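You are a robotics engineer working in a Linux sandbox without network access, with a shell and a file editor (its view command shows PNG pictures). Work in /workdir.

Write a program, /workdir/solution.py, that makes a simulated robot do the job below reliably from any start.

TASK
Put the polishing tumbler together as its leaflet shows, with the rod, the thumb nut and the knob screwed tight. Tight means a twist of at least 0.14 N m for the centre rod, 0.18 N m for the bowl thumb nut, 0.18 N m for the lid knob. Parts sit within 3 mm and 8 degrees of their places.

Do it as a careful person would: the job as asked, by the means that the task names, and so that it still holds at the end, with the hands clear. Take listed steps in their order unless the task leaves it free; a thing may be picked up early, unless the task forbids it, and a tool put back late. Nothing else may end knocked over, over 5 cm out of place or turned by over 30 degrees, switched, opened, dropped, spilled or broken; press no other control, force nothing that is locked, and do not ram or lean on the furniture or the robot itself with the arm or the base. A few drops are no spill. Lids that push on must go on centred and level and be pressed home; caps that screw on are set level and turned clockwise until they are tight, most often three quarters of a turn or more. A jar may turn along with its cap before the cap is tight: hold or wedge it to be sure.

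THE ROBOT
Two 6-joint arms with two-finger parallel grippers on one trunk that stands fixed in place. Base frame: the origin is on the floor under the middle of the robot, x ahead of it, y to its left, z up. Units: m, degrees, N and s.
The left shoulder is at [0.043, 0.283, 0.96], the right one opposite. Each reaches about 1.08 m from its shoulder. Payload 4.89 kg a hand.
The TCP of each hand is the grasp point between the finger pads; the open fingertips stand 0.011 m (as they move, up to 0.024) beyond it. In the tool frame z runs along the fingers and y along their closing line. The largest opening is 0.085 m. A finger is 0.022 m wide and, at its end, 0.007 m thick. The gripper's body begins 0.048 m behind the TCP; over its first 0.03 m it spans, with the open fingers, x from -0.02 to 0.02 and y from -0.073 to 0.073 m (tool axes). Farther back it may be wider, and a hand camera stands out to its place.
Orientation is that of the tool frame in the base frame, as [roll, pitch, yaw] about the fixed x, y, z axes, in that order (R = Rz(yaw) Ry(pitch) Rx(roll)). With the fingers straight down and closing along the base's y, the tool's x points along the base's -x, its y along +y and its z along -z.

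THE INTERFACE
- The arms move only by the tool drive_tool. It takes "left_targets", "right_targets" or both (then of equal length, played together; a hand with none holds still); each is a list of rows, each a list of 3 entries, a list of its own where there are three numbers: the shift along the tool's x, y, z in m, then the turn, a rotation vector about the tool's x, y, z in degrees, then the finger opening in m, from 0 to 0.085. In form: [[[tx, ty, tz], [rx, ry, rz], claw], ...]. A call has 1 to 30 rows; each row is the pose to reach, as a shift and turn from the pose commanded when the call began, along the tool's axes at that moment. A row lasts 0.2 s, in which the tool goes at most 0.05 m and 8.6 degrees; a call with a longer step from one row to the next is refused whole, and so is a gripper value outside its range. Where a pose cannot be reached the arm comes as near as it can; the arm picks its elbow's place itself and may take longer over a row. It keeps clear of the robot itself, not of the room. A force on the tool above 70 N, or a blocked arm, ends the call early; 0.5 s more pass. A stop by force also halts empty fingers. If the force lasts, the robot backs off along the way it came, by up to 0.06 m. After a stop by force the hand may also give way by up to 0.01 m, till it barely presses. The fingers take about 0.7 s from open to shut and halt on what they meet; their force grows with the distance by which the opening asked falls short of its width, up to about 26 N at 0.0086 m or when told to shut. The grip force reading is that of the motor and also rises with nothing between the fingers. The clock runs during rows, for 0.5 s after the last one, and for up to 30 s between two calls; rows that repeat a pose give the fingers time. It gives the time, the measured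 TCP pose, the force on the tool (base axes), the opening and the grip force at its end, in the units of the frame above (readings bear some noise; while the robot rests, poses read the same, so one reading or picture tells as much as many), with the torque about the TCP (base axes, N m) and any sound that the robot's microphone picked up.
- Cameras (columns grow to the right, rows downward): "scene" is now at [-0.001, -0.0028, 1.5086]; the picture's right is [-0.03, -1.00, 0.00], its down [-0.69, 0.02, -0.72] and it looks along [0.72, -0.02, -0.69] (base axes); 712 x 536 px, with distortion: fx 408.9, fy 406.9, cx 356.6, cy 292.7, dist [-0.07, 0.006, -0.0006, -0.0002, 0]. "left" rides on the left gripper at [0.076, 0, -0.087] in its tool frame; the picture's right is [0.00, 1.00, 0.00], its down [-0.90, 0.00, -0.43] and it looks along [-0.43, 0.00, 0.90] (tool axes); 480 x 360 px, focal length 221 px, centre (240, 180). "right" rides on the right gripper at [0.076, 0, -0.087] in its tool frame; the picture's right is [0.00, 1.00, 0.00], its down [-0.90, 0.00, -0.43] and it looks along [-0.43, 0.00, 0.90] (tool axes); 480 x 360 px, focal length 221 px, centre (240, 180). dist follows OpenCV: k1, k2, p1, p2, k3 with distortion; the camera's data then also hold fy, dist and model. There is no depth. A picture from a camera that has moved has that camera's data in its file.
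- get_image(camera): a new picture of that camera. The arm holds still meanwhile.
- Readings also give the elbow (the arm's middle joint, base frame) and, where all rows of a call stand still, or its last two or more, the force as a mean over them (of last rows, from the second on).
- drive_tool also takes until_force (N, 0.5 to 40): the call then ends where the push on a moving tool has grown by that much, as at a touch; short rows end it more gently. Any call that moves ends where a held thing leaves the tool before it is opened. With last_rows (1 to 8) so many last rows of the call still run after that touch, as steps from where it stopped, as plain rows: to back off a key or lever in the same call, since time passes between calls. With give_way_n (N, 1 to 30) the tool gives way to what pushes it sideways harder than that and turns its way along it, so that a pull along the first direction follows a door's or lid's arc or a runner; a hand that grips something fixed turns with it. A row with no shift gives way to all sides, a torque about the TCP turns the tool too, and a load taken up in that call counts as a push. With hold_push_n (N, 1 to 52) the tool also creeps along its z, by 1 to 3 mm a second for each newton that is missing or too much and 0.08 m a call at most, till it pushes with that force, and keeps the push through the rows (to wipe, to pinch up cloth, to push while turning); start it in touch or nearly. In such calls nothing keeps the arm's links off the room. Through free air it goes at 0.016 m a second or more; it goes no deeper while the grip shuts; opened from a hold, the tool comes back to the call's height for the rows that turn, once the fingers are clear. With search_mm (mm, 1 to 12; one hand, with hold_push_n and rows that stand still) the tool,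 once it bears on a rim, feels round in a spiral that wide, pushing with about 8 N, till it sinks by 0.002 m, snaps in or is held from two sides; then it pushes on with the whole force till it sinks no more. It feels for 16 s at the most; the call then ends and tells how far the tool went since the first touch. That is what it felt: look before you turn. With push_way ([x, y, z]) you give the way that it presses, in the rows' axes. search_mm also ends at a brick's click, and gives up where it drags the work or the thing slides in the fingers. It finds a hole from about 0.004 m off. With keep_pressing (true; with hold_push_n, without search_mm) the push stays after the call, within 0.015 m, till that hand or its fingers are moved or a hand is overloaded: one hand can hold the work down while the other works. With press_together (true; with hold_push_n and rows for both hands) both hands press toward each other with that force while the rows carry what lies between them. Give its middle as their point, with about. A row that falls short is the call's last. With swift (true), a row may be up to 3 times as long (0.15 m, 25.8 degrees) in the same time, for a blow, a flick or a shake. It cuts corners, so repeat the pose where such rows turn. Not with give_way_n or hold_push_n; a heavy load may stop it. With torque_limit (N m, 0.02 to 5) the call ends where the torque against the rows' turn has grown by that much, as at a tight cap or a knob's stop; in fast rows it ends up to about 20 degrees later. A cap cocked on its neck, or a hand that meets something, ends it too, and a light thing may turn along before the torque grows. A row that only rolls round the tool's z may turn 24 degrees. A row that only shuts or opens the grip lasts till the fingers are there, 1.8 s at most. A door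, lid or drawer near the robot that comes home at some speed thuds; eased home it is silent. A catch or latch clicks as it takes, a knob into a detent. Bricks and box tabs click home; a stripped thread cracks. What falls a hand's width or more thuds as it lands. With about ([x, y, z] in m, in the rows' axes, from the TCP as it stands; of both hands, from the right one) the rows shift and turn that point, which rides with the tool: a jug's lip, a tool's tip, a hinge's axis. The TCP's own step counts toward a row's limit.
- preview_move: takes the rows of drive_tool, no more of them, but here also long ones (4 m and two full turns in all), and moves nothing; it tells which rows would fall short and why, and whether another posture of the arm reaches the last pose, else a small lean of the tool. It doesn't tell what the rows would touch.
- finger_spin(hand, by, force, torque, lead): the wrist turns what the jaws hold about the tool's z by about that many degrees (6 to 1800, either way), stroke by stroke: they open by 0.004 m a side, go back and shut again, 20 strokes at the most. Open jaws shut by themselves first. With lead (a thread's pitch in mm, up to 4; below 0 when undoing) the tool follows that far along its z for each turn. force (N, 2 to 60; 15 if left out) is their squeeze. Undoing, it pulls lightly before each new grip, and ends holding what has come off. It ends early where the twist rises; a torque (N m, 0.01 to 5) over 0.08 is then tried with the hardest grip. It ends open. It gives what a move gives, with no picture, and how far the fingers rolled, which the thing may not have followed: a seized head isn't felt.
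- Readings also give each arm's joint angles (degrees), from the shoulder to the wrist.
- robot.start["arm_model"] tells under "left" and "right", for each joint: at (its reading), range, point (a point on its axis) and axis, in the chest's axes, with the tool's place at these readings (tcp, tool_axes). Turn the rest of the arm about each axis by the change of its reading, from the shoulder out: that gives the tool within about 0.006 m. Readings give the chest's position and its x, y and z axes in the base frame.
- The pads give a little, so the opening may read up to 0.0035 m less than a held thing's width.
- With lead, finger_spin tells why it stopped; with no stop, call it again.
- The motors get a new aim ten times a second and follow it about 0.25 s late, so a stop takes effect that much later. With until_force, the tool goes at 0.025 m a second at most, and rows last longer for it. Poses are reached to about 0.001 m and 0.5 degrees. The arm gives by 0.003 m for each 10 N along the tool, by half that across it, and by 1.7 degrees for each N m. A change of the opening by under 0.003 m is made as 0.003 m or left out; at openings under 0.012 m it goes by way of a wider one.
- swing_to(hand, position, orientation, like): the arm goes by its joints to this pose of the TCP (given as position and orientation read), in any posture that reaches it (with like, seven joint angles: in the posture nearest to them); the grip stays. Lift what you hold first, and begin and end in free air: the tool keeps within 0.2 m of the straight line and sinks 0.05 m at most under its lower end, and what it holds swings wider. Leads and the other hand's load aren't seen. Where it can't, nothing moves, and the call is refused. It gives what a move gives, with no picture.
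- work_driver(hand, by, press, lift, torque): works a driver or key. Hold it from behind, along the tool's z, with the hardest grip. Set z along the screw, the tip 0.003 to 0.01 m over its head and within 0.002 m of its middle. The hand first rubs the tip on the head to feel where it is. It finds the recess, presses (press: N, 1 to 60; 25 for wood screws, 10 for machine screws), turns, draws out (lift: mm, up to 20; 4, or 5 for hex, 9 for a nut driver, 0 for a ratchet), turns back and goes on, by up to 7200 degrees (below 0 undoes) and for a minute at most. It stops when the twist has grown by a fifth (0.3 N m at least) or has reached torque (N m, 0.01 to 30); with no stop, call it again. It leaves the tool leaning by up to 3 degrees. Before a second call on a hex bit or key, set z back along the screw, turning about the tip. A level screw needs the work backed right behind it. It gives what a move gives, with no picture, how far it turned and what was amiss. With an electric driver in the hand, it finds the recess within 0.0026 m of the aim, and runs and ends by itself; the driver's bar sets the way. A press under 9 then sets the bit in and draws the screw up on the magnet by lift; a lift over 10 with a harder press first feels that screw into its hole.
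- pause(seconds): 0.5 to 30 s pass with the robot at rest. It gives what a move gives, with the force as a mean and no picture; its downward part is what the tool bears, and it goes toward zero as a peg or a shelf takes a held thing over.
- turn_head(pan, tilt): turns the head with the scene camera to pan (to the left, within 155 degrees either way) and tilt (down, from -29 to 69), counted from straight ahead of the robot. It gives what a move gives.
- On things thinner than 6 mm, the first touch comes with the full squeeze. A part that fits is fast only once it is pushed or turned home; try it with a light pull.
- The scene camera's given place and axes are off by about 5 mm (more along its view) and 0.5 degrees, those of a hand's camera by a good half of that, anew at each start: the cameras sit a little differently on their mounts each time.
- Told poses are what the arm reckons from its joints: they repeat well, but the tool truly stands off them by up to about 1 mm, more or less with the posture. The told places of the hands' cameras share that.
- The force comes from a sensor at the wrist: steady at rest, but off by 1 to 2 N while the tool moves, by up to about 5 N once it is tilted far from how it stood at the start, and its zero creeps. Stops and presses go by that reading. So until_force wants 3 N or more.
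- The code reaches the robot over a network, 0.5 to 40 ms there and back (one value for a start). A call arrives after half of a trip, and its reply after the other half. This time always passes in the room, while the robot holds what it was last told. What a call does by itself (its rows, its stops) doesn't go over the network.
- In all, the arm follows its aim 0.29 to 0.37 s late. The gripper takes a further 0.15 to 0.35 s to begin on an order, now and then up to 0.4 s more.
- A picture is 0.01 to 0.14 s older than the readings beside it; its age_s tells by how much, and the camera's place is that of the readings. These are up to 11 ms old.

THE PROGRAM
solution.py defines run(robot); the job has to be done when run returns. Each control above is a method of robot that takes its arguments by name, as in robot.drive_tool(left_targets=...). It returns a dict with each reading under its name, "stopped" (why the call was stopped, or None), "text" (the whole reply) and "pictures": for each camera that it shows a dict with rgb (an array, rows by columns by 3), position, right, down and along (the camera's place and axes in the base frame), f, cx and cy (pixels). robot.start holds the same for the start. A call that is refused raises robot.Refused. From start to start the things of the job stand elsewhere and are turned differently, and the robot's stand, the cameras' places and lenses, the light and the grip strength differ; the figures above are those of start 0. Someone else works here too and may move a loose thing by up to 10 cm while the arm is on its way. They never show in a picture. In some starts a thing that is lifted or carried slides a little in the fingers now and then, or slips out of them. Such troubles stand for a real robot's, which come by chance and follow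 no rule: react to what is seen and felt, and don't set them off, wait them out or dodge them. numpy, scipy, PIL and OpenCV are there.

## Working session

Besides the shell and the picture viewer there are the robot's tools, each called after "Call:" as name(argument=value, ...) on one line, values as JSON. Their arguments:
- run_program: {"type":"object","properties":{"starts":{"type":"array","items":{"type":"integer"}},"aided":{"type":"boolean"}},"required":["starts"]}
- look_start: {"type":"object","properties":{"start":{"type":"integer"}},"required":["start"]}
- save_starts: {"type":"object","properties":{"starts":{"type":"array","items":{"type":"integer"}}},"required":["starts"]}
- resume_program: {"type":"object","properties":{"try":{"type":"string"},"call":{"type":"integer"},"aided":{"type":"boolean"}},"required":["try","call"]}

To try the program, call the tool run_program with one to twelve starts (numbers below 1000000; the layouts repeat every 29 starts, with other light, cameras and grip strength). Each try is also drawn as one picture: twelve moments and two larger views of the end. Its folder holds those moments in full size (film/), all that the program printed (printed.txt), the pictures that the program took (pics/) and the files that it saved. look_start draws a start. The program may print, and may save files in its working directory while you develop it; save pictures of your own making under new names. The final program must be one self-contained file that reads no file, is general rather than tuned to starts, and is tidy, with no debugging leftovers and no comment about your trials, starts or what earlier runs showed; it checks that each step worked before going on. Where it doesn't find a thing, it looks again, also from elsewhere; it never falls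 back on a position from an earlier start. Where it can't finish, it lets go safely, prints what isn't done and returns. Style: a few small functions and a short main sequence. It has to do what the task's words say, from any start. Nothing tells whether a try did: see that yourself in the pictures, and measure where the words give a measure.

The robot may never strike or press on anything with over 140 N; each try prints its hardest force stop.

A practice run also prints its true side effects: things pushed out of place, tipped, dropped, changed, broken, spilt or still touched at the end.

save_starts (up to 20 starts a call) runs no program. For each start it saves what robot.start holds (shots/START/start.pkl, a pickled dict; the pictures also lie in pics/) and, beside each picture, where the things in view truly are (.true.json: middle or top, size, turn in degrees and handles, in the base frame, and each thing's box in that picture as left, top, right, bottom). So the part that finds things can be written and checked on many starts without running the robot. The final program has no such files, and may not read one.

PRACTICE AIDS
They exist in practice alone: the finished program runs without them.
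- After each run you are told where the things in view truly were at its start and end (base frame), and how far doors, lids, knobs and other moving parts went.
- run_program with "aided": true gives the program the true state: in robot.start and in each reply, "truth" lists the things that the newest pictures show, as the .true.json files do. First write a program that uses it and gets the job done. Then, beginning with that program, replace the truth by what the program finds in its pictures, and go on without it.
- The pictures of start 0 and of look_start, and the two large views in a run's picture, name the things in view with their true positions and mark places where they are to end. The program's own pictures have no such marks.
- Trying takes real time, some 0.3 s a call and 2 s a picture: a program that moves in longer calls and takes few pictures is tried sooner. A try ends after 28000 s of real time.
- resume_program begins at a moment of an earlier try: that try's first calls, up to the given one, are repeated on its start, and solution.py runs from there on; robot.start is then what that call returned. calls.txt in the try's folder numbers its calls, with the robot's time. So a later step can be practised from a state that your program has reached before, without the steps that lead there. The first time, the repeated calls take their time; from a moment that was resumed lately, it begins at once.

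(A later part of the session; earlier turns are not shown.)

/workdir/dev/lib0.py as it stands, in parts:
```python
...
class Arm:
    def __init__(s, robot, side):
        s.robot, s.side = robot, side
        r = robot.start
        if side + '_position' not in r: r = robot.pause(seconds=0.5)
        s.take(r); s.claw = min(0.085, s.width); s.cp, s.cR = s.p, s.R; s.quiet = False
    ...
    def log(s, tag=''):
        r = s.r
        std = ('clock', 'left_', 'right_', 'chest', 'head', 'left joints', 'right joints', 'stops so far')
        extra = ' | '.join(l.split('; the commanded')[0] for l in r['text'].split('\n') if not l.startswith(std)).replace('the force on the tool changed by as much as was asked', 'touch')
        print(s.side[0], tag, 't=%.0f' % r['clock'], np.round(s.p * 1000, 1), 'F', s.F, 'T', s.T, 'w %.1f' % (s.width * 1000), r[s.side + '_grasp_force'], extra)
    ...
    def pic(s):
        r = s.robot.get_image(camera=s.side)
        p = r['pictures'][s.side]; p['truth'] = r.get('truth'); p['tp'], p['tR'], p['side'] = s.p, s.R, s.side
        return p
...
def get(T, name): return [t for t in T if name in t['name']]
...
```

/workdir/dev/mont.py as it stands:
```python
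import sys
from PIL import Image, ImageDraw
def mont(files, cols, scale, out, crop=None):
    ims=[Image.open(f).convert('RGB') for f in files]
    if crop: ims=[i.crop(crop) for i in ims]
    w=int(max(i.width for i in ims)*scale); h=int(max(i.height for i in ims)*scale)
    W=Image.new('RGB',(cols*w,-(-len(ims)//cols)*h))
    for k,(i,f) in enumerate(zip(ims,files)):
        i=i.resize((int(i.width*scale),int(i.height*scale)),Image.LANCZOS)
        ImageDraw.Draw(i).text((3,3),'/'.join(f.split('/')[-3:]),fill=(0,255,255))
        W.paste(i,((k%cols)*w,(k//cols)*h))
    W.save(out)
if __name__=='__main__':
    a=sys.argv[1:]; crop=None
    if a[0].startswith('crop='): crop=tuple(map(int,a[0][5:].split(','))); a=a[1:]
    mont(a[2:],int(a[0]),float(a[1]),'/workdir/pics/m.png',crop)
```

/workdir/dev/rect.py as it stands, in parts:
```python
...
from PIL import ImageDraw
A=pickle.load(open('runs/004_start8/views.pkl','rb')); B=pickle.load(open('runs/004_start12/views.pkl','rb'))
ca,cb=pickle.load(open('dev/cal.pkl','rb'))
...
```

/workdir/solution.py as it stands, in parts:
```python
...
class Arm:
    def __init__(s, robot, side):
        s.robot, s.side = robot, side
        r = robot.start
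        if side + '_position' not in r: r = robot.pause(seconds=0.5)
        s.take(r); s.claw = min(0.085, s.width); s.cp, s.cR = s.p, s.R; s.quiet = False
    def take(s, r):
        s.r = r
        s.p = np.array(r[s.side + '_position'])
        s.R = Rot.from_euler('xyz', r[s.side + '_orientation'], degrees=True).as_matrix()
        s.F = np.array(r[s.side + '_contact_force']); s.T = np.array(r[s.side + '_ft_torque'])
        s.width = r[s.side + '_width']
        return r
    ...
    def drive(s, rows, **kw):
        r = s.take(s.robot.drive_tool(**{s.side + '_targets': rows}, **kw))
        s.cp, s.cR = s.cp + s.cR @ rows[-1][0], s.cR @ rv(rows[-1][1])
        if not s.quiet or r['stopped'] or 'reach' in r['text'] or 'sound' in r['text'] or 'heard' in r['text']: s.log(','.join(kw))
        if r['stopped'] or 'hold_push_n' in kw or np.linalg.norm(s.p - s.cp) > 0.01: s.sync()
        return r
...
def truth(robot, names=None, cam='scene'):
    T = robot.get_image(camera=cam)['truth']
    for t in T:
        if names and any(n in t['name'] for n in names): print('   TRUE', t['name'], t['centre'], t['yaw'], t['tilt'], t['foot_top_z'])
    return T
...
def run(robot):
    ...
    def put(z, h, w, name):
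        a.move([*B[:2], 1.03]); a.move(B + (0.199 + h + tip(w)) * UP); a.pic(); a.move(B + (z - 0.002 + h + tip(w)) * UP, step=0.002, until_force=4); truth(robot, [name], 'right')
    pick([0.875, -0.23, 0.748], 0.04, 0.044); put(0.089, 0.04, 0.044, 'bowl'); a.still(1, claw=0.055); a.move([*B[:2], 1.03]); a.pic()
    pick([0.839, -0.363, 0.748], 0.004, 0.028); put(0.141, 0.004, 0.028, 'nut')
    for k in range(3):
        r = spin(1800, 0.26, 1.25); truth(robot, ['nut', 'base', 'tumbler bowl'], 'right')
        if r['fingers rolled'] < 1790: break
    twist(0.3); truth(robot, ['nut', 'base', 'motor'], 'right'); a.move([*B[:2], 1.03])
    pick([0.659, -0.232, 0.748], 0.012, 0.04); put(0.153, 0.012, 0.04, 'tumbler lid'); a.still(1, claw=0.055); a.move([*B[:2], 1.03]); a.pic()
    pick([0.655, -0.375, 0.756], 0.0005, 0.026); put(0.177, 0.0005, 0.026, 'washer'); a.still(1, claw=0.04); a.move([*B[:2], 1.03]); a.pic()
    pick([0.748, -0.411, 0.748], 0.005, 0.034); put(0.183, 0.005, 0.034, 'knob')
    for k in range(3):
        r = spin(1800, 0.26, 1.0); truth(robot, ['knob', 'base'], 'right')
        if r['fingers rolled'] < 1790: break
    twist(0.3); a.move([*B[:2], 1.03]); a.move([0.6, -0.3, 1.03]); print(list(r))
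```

```bash
cd /workdir && head -36 runs/008_start10/printed.txt | cut -c1-250; P=runs/008_start10/pics; ls $P/*.png | wc -l;  python3 dev/mont.py 4 1.0 $(ls $P/*.png | sed -n '2p;3p;5p;6p;10p;12p;13p;16p')
```

```text
r until_force t=409 [776.3 -17.7 887.2] F [ 0.  -0.3  0.3] T [ 0.04 -0.01  0.03] w 40.1 0.1 stopped in row 20 (right hand): touch
r palm t=409 [776.3 -17.7 887.2] F [ 0.  -0.3  0.3] T [ 0.04 -0.01  0.03] w 40.1 0.1 stopped in row 20 (right hand): touch
r spin t=425 [776.4 -17.3 889.2] F [ 0.2 -0.1 -0.3] T [0.02 0.02 0.01] w 38.4 0.1 fingers rolled: 34.0 | strokes: 2 | stopped: the twist at the wrist rose to the torque asked for
   TRUE tumbler base [0.776, -0.017, 0.771] -86.0 0 [0.74, 0.802]
   TRUE motor plate [0.776, -0.017, 0.814] -85.0 0 [0.77, 0.859]
   TRUE centre rod [0.776, -0.017, 0.892] -120.0 0 [0.847, 0.936]
r shut t=427 [776.4 -17.3 889.2] F [ 0.   0.2 -0.5] T [ 0.04 -0.01  0.01] w 24.9 20.2 
r torque_limit t=431 [776.2 -17.2 889.3] F [-0.4  0.4 -0.4] T [ 0.   -0.03  0.06] w 24.9 20.8 stopped in row 11 (right hand): the torque grew by the amount asked
r twist t=431 [776.2 -17.2 889.3] F [-0.4  0.4 -0.4] T [ 0.   -0.03  0.06] w 24.9 20.8 stopped in row 11 (right hand): the torque grew by the amount asked
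r rest t=432 [776.3 -17.2 889.3] F [-0.4  0.2 -0.3] T [ 0.01 -0.04  0.06] w 24.9 20.7 
   TRUE tumbler base [0.776, -0.017, 0.771] -86.0 0 [0.74, 0.802]
   TRUE motor plate [0.776, -0.017, 0.814] -88.0 0 [0.77, 0.859]
   TRUE centre rod [0.776, -0.017, 0.892] -124.0 0 [0.847, 0.936]
r grip t=449 [ 875.5 -229.4  809.4] F [ 0.3 -0.2 -0.2] T [0.05 0.01 0.01] w 44.1 20.5 
r lifted t=452 [ 875.1 -229.4 1030.1] F [-0.4  0.2 -1.9] T [-0.01 -0.07  0.01] w 44.1 20.6 
r until_force t=467 [776.2 -18.  890.6] F [0.1 0.3 0.4] T [-0.03 -0.01  0.04] w 44.1 21.0 stopped in row 27 (right hand): touch
   TRUE tumbler bowl [0.776, -0.018, 0.864] -90.0 0 [0.829, 0.899]
   TRUE bowl thumb nut [0.839, -0.363, 0.755] 30.0 0 [0.748, 0.762]
   TRUE bowl board [0.785, -0.28, 0.754] -90.0 0 [0.74, 0.768]
r grip t=484 [ 838.4 -362.3  774.2] F [-0.2 -0.5 -0.1] T [ 0.07 -0.07  0.02] w 27.6 20.7 
r lifted t=488 [ 838.8 -363.2 1029.2] F [-0.1 -0.5 -1.3] T [ 0.08 -0.03  0.01] w 27.6 20.9 
r until_force t=497 [777.1 -17.7 914.5] F [0.  0.1 0.4] T [ 0.03 -0.01  0.04] w 27.6 21.2 stopped in row 29 (right hand): touch
   TRUE bowl thumb nut [0.776, -0.017, 0.895] 31.0 0 [0.888, 0.902]
r spin t=566 [775.8 -17.  911.5] F [-0.6 -0.3 -0.5] T [ 0.04 -0.1   0.01] w 42.0 0.1 fingers rolled: 1030.0 | strokes: 7
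   TRUE tumbler base [0.776, -0.017, 0.771] -86.0 0 [0.74, 0.802]
   TRUE tumbler bowl [0.776, -0.018, 0.864] -89.0 0 [0.829, 0.899]
   TRUE bowl thumb nut [0.776, -0.017, 0.892] 83.0 0 [0.885, 0.899]
r shut t=569 [775.8 -17.  911.5] F [-0.2 -0.4 -0.5] T [ 0.06 -0.04  0.02] w 27.6 20.9 
r torque_limit t=576 [776.9 -18.1 911.5] F [-0.8  2.6 -0.5] T [-0.05 -0.11  0.02] w 27.6 20.5 right hand out of reach, approached as far as the arm can: row 29 (row 29: joint 6 at its end (1 is at the shoulder); short by 0.003 m and 3.0 degrees)
r twist t=576 [776.9 -18.1 911.5] F [-0.8  2.6 -0.5] T [-0.05 -0.11  0.02] w 27.6 20.5 right hand out of reach, approached as far as the arm can: row 29 (row 29: joint 6 at its end (1 is at the shoulder); short by 0.003 m and 3.0 degrees)
r rest t=577 [776.9 -18.4 911.5] F [-0.4  2.3 -0.5] T [ 0.02 -0.08  0.02] w 27.6 21.2 
   TRUE tumbler base [0.776, -0.017, 0.771] -86.0 0 [0.74, 0.802]
   TRUE motor plate [0.776, -0.018, 0.814] -87.0 0 [0.77, 0.859]
   TRUE bowl thumb nut [0.776, -0.018, 0.892] 58.0 0 [0.885, 0.899]
r  t=581 [ 777.8  -23.5 1030. ] F [-0.2  0.1 -0.6] T [-0.01 -0.03  0.  ] w 54.7 0.1 right hand out of reach, approached as far as the arm can: row 1 (row 1: joint 6 at its end (1 is at the shoulder); short by 0.014 m and 7.0 degrees)
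r grip t=594 [ 658.8 -232.   781.6] F [-0.4 -0.3  1. ] T [-0.15  0.09 -0.02] w 39.1 20.4 
18
```

View /workdir/pics/m.png

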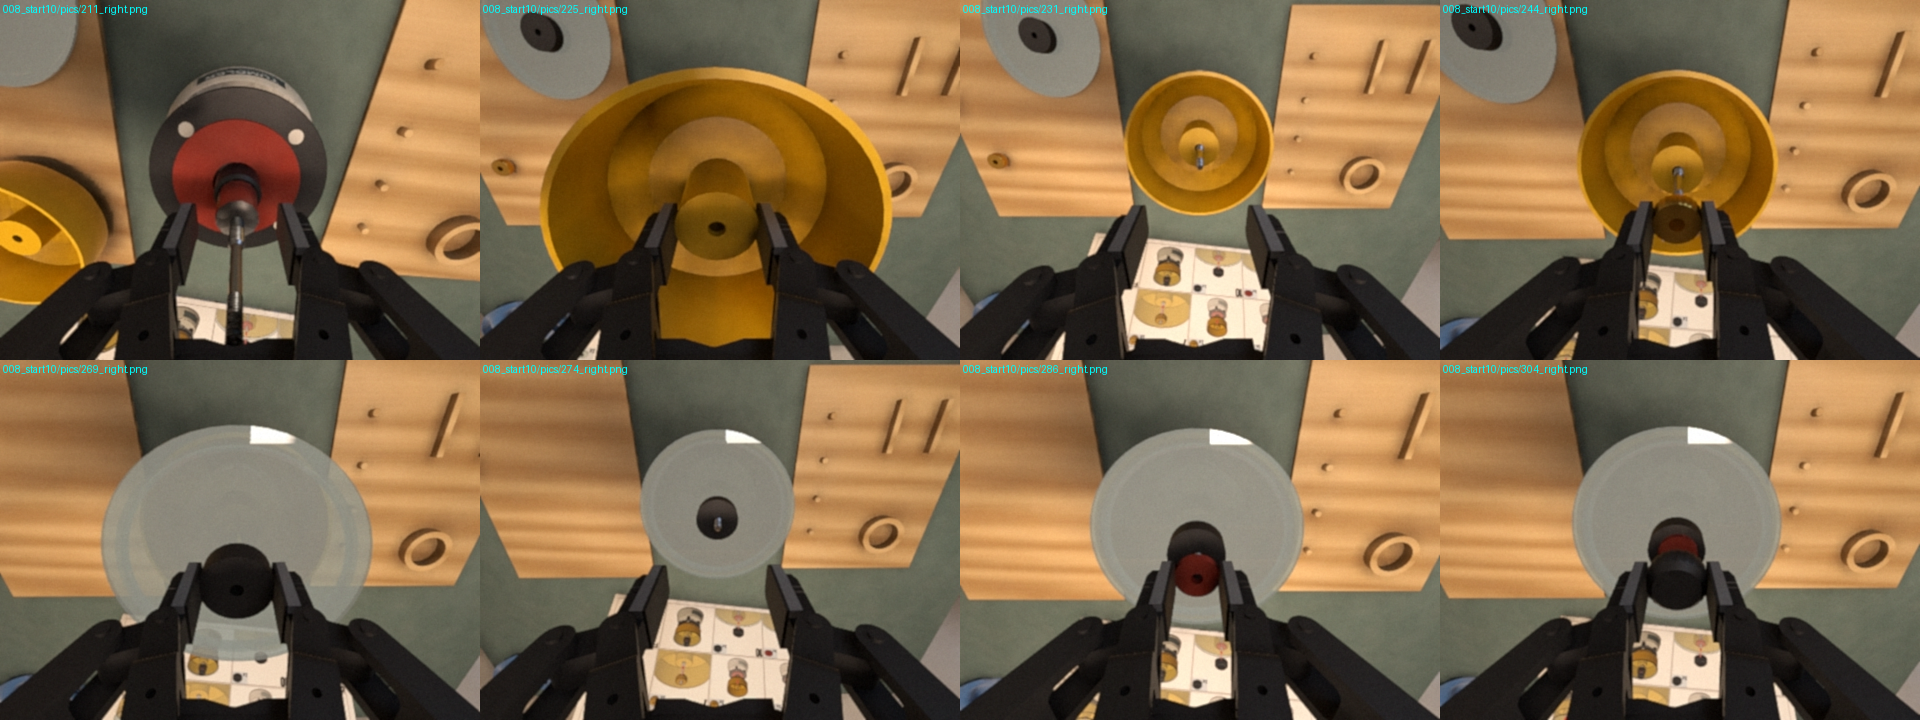

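```bash
cd /workdir && cat > dev/t1.py <<'EOF'
import pickle,numpy as np,cv2,json
from PIL import Image
def table_col(rgb):
    im=cv2.blur(rgb.astype(np.float32),(7,7)).reshape(-1,3)
    g=im[:,1]/(np.maximum(im[:,0],im[:,2])+8)
    return np.median(im[g>np.percentile(g,96)],0)
def proj(p,P):
    q=(P-p['position'])@np.array([p['right'],p['down'],p['along']]).T
    xy=q[...,:2]/np.maximum(q[...,2:],1e-3); r2=np.minimum((xy**2).sum(-1,keepdims=True),3); k=p.get('dist',[0,0])
    return xy*(1+k[0]*r2+k[1]*r2**2)*[p['f'],p.get('fy',p['f'])]+[p['cx']-.5,p['cy']-.5]
X,Y=np.mgrid[1.6:0:-.005,0.9:-1.3:-.005]; G=np.dstack([X,Y,0*X+.74])
W=Image.new('RGB',(440*4,320*2))
for s in range(16):
    d=pickle.load(open(f'shots/{s}/start.pkl','rb')); p=d['pictures']['scene']
    t=table_col(p['rgb']); u=proj(p,G).astype(np.float32)
    o=cv2.remap(p['rgb'],u,None,cv2.INTER_LINEAR); L=np.log((cv2.blur(o,(3,3))+4.)/(t+4))
    m=(np.hypot(L[...,0]-L[...,1],L[...,2]-L[...,1])<0.08)&(abs(L[...,1])<0.55)
    m=cv2.morphologyEx(m.astype(np.uint8),cv2.MORPH_OPEN,np.ones((5,5)))
    n,lab,st,_=cv2.connectedComponentsWithStats(m); keep=np.isin(lab,1+np.where(st[1:,4]>150)[0])
    r=cv2.minAreaRect(G[keep][:,:2].astype(np.float32)); print(s,t,np.round(r[0],3),np.round(r[1],3),round(r[2],1),[table_col(d['pictures'][c]['rgb']).round() for c in('left','right')])
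    o[keep&((np.indices(m.shape).sum(0))%4==0)]=(0,255,0)
    if s in (0,1,2,4,7,9,10,12): k=(0,1,2,4,7,9,10,12).index(s); W.paste(Image.fromarray(o),(k%4*440,k//4*320))
W.save('pics/m.png')
for f in ('runs/004_start8/views.pkl','runs/004_start12/views.pkl'):
    A=pickle.load(open(f,'rb'))
    print([ (int(t[1]),round(float(t[0]/t[1]),2),round(float(t[2]/t[1]),2)) for n in A for t in [table_col(v['rgb']) for v in A[n][:3]]])
EOF
python3 dev/t1.py
```

```text
0 [107.22449 108.71429  91.46939] [ 1.055 -0.042] [1.075 0.77 ] 90.0 [array([128., 125., 101.], dtype=float32), array([128., 133., 113.], dtype=float32)]
1 [100.83673 105.30612  84.71429] [ 1.005 -0.09 ] [1.07 0.77] 90.0 [array([111., 119.,  99.], dtype=float32), array([114., 119.,  98.], dtype=float32)]
2 [137.2449  138.10204 118.95918] [ 0.681 -0.676] [1.089 0.788] 45.0 [array([164., 167., 141.], dtype=float32), array([150., 151., 127.], dtype=float32)]
3 [233.89796 253.89796 229.7347 ] [0. 0.] [0. 0.] 0.0 [array([111., 110.,  90.], dtype=float32), array([130., 131., 105.], dtype=float32)]
4 [154.81633 177.71428 176.93878] [ 0.125 -0.632] [0.155 0.18 ] 90.0 [array([168., 176., 148.], dtype=float32), array([142., 142., 112.], dtype=float32)]
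5 [135.9796  135.42857 111.38776] [ 1.015 -0.046] [1.082 0.785] 89.7 [array([123., 125., 104.], dtype=float32), array([137., 131., 107.], dtype=float32)]
6 [119.36735  120.938774  97.92857 ] [ 0.963 -0.059] [0.776 1.083] 0.8 [array([105., 108.,  90.], dtype=float32), array([124., 126., 102.], dtype=float32)]
7 [96.46939  98.244896 80.85714 ] [ 1.047 -0.044] [1.098 0.812] 89.6 [array([111., 115.,  94.], dtype=float32), array([129., 125.,  98.], dtype=float32)]
8 [118.36735  119.34694   96.948975] [ 0.962 -0.105] [1.09  0.775] 90.0 [array([112., 114.,  95.], dtype=float32), array([150., 148., 121.], dtype=float32)]
9 [177.5     180.69388 176.14285] [0. 0.] [0. 0.] 0.0 [array([ 96., 100.,  83.], dtype=float32), array([152., 150., 119.], dtype=float32)]
10 [114.53061  114.44898   95.918365] [ 0.972 -0.055] [0.785 1.09 ] 0.0 [array([94., 98., 82.], dtype=float32), array([116., 118.,  99.], dtype=float32)]
11 [116.77551 116.15306  95.18367] [ 1.015 -0.047] [1.085 0.78 ] 90.0 [array([144., 152., 125.], dtype=float32), array([136., 136., 108.], dtype=float32)]
12 [254.40816 254.44897 244.79591] [ 0.845 -0.125] [2.05 1.51] 90.0 [array([142., 146., 122.], dtype=float32), array([138., 136., 109.], dtype=float32)]
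13 [132.2653  135.2551  112.38776] [ 1.007 -0.11 ] [1.089 0.782] 89.6 [array([136., 140., 116.], dtype=float32), array([123., 125., 103.], dtype=float32)]
14 [114.79592 114.18367  96.5    ] [ 1.    -0.055] [1.07 0.77] 90.0 [array([102., 107.,  88.], dtype=float32), array([151., 152., 124.], dtype=float32)]
15 [101.244896 106.85714   89.69388 ] [ 1.025 -0.04 ] [0.79 1.09] 0.0 [array([110., 116.,  97.], dtype=float32), array([120., 124., 100.], dtype=float32)]
[(125, 0.99, 0.83), (140, 1.0, 0.82), (205, 1.02, 0.91), (112, 0.98, 0.83), (120, 0.97, 0.84), (126, 0.97, 0.83), (114, 0.98, 0.84), (113, 0.97, 0.84), (124, 0.97, 0.83), (110, 0.98, 0.83), (137, 0.99, 0.83), (228, 1.01, 0.95)]
[(142, 1.01, 0.8), (142, 1.01, 0.81), (254, 1.0, 0.95), (141, 1.01, 0.79), (233, 1.02, 0.91), (247, 1.01, 0.93), (253, 1.0, 0.91), (144, 1.01, 0.8), (124, 1.01, 0.8), (145, 1.01, 0.81), (123, 1.02, 0.81), (116, 1.01, 0.8), (142, 1.01, 0.83), (123, 1.01, 0.81), (113, 1.02, 0.79), (113, 1.01, 0.82), (124, 1.02, 0.8), (117, 1.02, 0.8), (133, 1.01, 0.79), (133, 1.01, 0.79), (229, 1.04, 0.9)]
```

View /workdir/pics/m.png

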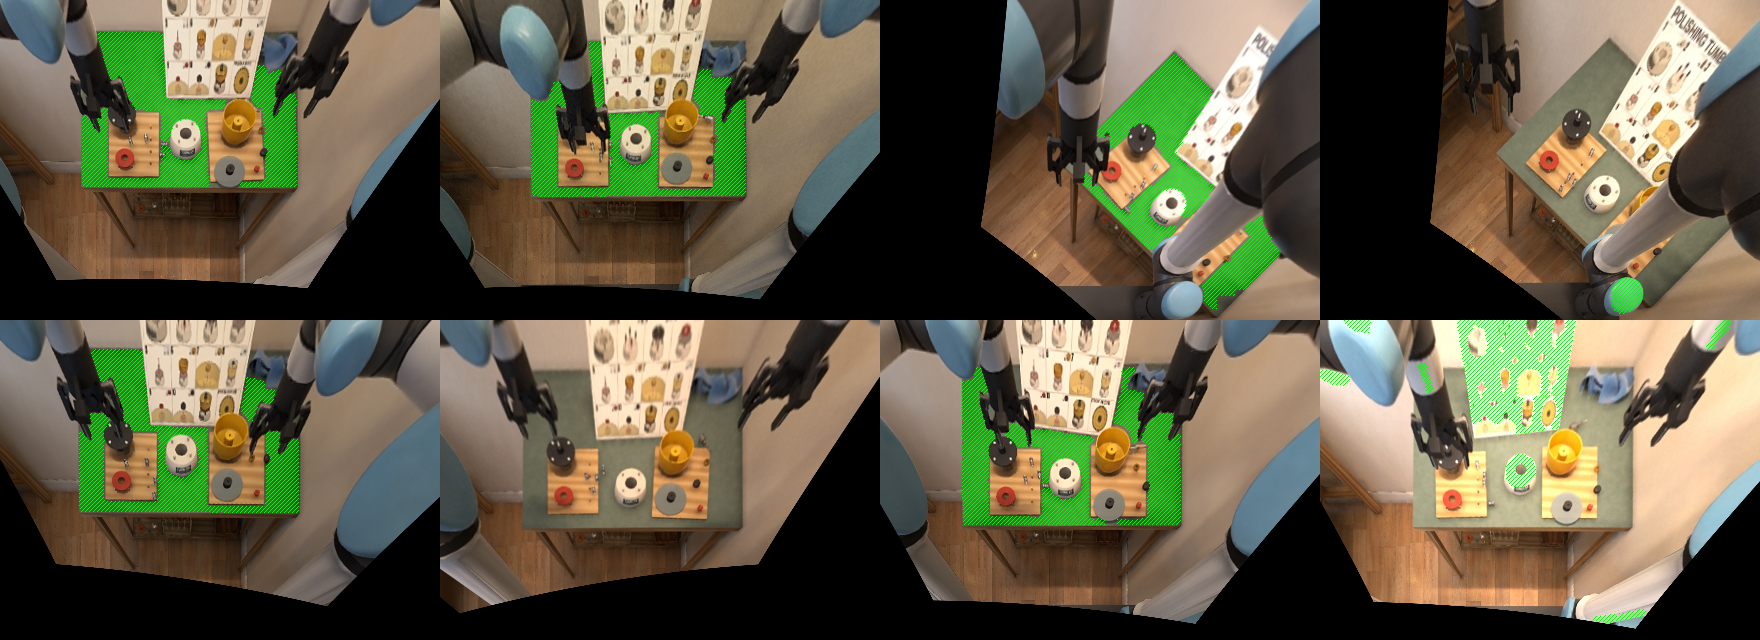

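```bash
cd /workdir && cat > dev/collect.py <<'EOF'
import cv2, pickle
import numpy as np
from scipy.spatial.transform import Rotation
TABLE = 0.74
UP = np.array([0.0, 0.0, 1.0])
DOWN = np.diag([-1.0, 1.0, -1.0])
norm = np.linalg.norm
def unit(v): return v / max(norm(v), 1e-9)
def rot(vector): return Rotation.from_rotvec(vector, degrees=True).as_matrix()
def rotvec(R): return Rotation.from_matrix(R).as_rotvec(degrees=True)
def rz(angle): return rot([0, 0, angle])
def heading(v): return np.degrees(np.arctan2(v[1], v[0]))
def wrap(angle, period=360): return (angle + period / 2) % period - period / 2
def lean(axis): return unit(np.cross(UP, axis)) * np.degrees(np.arccos(np.clip(axis[2], -1, 1)))
def down(yaw, pitch=0): return rz(yaw) @ rot([0, -pitch, 0]) @ DOWN
def proj(p,P):
    q=(P-p['position'])@np.array([p['right'],p['down'],p['along']]).T
    xy=q[...,:2]/np.maximum(q[...,2:],1e-3); r2=np.minimum((xy**2).sum(-1,keepdims=True),3); k=p.get('dist',[0,0])
    return xy*(1+k[0]*r2+k[1]*r2**2)*[p['f'],p.get('fy',p['f'])]+[p['cx']-.5,p['cy']-.5]
def find_table(p):
    L = np.log(cv2.blur(p['rgb'].astype(np.float32), (5, 5)) + 4); C = L[..., ::2] - L[..., 1:2]
    ref = np.array([-0.02, -0.19])
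    for tol in (0.09, 0.06, 0.04):
        m = norm(C - ref, axis=2) < tol; ref = np.median(C[m], 0)
    m = (norm(C - ref, axis=2) < 0.08) & (abs(L[..., 1] - np.median(L[m][:, 1])) < 0.55)
    X,Y=np.mgrid[0:1.6:.005,-1.4:1.4:.005]; G=np.dstack([X,Y,0*X+.74])
    m = cv2.morphologyEx(cv2.remap(m.astype(np.uint8), proj(p, G).astype(np.float32), None, cv2.INTER_NEAREST), cv2.MORPH_OPEN, np.ones((7, 7)))
    n,lab,st,_=cv2.connectedComponentsWithStats(m); keep=np.isin(lab,1+np.where(st[1:,4]>400)[0])
    c, s, a = cv2.minAreaRect(G[keep][:,:2].astype(np.float32))
    yaw = wrap(a + (90 if s[0] > s[1] else 0), 180)
    return np.array([*c, TABLE]) - rz(yaw)[:, 0] * min(s) / 2, yaw, max(s) / 2
class Arm:
    def __init__(s, robot, side, table):
        s.robot, s.side, s.table = robot, side, table; s.sign = 1 if side == 'right' else -1
        s.shoulder = np.add(robot.start['chest position'], robot.start['arm_model'][side]['point'][0]); s.read(robot.start); s.claw = 0.085
    def read(s, r):
        s.p = np.array(r[s.side + '_position']); s.R = Rotation.from_euler('xyz', r[s.side + '_orientation'], degrees=True).as_matrix()
        if 'reach' in r['text'] or 'leant' in r['text']: print(r['text'].split('\n')[-1])
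    def joints(s, p, R):
        w = p - 0.242 * R[:, 2] - s.shoulder
        az = heading(w) - s.sign * np.degrees(np.arcsin(0.134 / max(norm(w[:2]), 0.134)))
        n = rz(az)[:, 1]; a = unit(np.cross(R[:, 2], n))
        return w - 0.1 * a - s.sign * 0.134 * n, az, heading([-R[:, 0] @ a, R[:, 1] @ a])
    def wall(s, p, R): return -(s.joints(p, R)[0] + s.shoulder - s.table[0]) @ rz(s.table[1])[:, 1] - s.table[2] + 0.025
    def within(s, p, R):
        for _ in range(8):
            v = s.joints(p, R)[0]
            p = p - unit(v * [1, 1, 0]) * (norm(v) - np.clip(norm(v), 0.22, 0.805)) + max(s.wall(p, R), 0) * rz(s.table[1])[:, 1]
        return p
    def coords(s, p, R):
        t = lean(-R[:, 2]); _, az, roll = s.joints(p, R)
        return np.r_[p, t[:2], az - roll + wrap(heading(-rot(-t) @ R[:, 0]) - az + roll)]
    def move(s, *poses):
        rows = []; a = s.coords(s.p, s.R)
        for p, R in poses:
            b = s.coords(p, R); n = int(max(norm(b[:3] - a[:3]) / 0.04, (norm(b[3:5] - a[3:5]) + abs(b[5] - a[5])) / 8)) + 1
            for c in np.linspace(a, b, n + 1)[1:]:
                R = rot([*c[3:5], 0]) @ down(c[5])
                rows.append([(s.R.T @ (s.within(c[:3], R) - s.p)).tolist(), rotvec(s.R.T @ R).tolist(), s.claw])
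            a = b
        s.read(s.robot.drive_tool(**{s.side + '_targets': (rows + rows[-1:])[:30]}))
        if len(rows) > 29: s.move(poses[-1])
    def pic(s):
        r = s.robot.get_image(camera=s.side); p = r['pictures'][s.side]; p['truth'] = r['truth']; p['side'] = s.side; p['tp'] = s.p; p['tR'] = s.R
        return p
    def look(s, P, off, turn=0, pitches=(0, 15, 30, 45)):
        for pitch in pitches:
            R = down(heading(P - s.shoulder), pitch) @ rz(turn); p = P - R @ off
            if norm(s.joints(p, R)[0]) < 0.815: break
        p[2] = max(p[2], TABLE + 0.13)
        s.move((s.within(p, R), R)); return s.pic()
    def park(s):
        yaw = -s.sign * max(0, -s.sign * s.table[1]); s.move((s.shoulder + rz(yaw) @ [0.38, 0.1 * s.sign, 0.14], down(yaw)))
def run(robot):
    table = find_table(robot.start['pictures']['scene']); print(table)
    arms = [Arm(robot, s, table) for s in ('left', 'right')]
    for a in arms: a.park()
    out = {'table': table, 'survey': [], 'cal': {}, 'close': [], 'scene': robot.get_image(camera='scene')}
    T = out['scene']['truth']
    for a, ys, names in ((arms[0], (0.3, 0.1), ('cushion', 'motor', 'coil', 'base')), (arms[1], (-0.36, -0.18), ('tumbler lid', 'washer', 'knob', 'nut', 'rod', 'tumbler bowl', 'base'))):
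        if table[1] < -20: a = arms[1]
        for x, y, pitch in ((0.13, ys[0], 0), (0.3, ys[0], 15), (0.3, ys[1], 15), (0.13, ys[1], 0)):
            R = down(table[1], pitch); a.move((a.within(table[0] + rz(table[1]) @ [x, y, 0.25], R), R)); out['survey'].append(a.pic())
            T = T + [t for t in out['survey'][-1]['truth'] if not any(t['name'] == u['name'] and norm(np.subtract(t['centre'], u['centre'])) < 0.005 for u in T)]
        for name in names:
            for t in [t for t in T if name in t['name']]:
                P = np.array(t['centre']); P[2] = max(P[2], t['foot_top_z'][1] - 0.015)
                if a.side not in out['cal']:
                    out['cal'][a.side] = (t, [a.look(P + 0.01 * UP, off, turn, (pitch, 15, 30)) for off, turn, pitch in (([0.02, 0.02, 0.11], 100, 0), ([0.06, 0, 0.17], 0, 0), ([0.03, 0, 0.11], 0, 25), ([0.02, 0.02, 0.11], -100, 0))])
                out['close'].append((t, [a.look(P, off) for off in ([0.07, -0.05 * a.sign, 0.11], [-0.01, 0.04 * a.sign, 0.11])]))
        a.move((a.p + 0.1 * UP, a.R)); a.park()
    pickle.dump(out, open('views.pkl', 'wb'))
EOF
cp dev/collect.py solution.py; python3 -c "
import pickle
from solution import *
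for s in range(16): print(s, *find_table(pickle.load(open(f'shots/{s}/start.pkl','rb'))['pictures']['scene']))
" | cut -c1-80
```

```text
0 [ 0.67000005 -0.04500008  0.74      ] 0.0 0.5349998474121094
1 [ 0.61999989 -0.09000009  0.74      ] 0.0 0.5349998474121094
2 [ 0.52970298 -0.27897257  0.74      ] -67.70941162109375 0.6330642700195312
3 [ 0.63       -0.04000008  0.74      ] 0.0 0.5499998331069946
4 [ 0.45624992 -0.36375015  0.74      ] -44.99999237060547 0.5497754812240601
5 [ 0.62499994 -0.04500002  0.74      ] 0.0 0.5399999618530273
6 [ 0.57395473 -0.06548572  0.74      ] 0.8615249395370483 0.5437543392181396
7 [ 0.64192383 -0.0414172   0.74      ] -0.325531005859375 0.5485565066337585
8 [ 0.57499996 -0.10500002  0.74      ] 0.0 0.5449999570846558
9 [ 0.56500003 -0.06        0.74      ] 0.0 0.5450000166893005
10 [ 0.58000001 -0.05500001  0.74      ] 0.0 0.5450000166893005
11 [ 0.62       -0.04749995  0.74      ] 0.0 0.5425000190734863
12 [ 0.51725876 -0.44661596  0.74      ] -3.768524169921875 0.9028340578079224
13 [ 0.61716075 -0.106625    0.74      ] -0.30315399169921875 0.5433523058891296
14 [ 0.61500007 -0.05500001  0.74      ] 0.0 0.5349999666213989
15 [ 0.62999994 -0.04250002  0.74      ] 0.0 0.5424998998641968
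```

```bash
cd /workdir && python3 - <<'EOF'
s=open('dev/collect.py').read()
a=s.index("    X,Y=np.mgrid[0:1.6"); b=s.index("class Arm")
s=s[:a]+'''    X,Y=np.mgrid[0.2:1.8:.01,-1.0:1.0:.01]; G=np.dstack([X,Y,0*X+.74]); best=[]
    for yaw in range(-90,91):
        H=G@rz(yaw).T; c=cv2.blur(cv2.remap(m.astype(np.float32),proj(p,H).astype(np.float32),None,cv2.INTER_LINEAR),(107,77),borderType=cv2.BORDER_CONSTANT)
        best.append((c.max(),yaw,H.reshape(-1,3)[c.argmax()]))
    _,yaw,c=max(best,key=lambda b:b[0])
    return c-rz(yaw)[:,0]*0.385,yaw,0.535
'''+s[b:]
open('dev/collect.py','w').write(s)
EOF
cp dev/collect.py solution.py; python3 -c "
import pickle
from solution import *
for s in range(16):
    t=find_table(pickle.load(open(f'shots/{s}/start.pkl','rb'))['pictures']['scene']); print(s,t[0].round(3),t[1],end='; ')
"
```

```text
0 [ 0.665 -0.05   0.74 ] 0; 1 [ 0.615 -0.09   0.74 ] 0; 2 [ 0.407 -0.392  0.74 ] -45; 3 [ 0.625 -0.03   0.74 ] 0; 4 [ 0.462 -0.363  0.74 ] -44; 5 [ 0.615 -0.031  0.74 ] -1; 6 [ 0.564 -0.06   0.74 ] -1; 7 [ 0.608 -0.014  0.74 ] -7; 8 [ 0.564 -0.09   0.74 ] -1; 9 [ 0.565 -0.07   0.74 ] 0; 10 [ 0.575 -0.04   0.74 ] 0; 11 [ 0.614 -0.051  0.74 ] -1; 12 [ 0.565 -0.12   0.74 ] 0; 13 [ 0.615 -0.12   0.74 ] 0; 14 [ 0.616 -0.059  0.74 ] 1; 15 [ 0.624 -0.041  0.74 ] -1; 
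```

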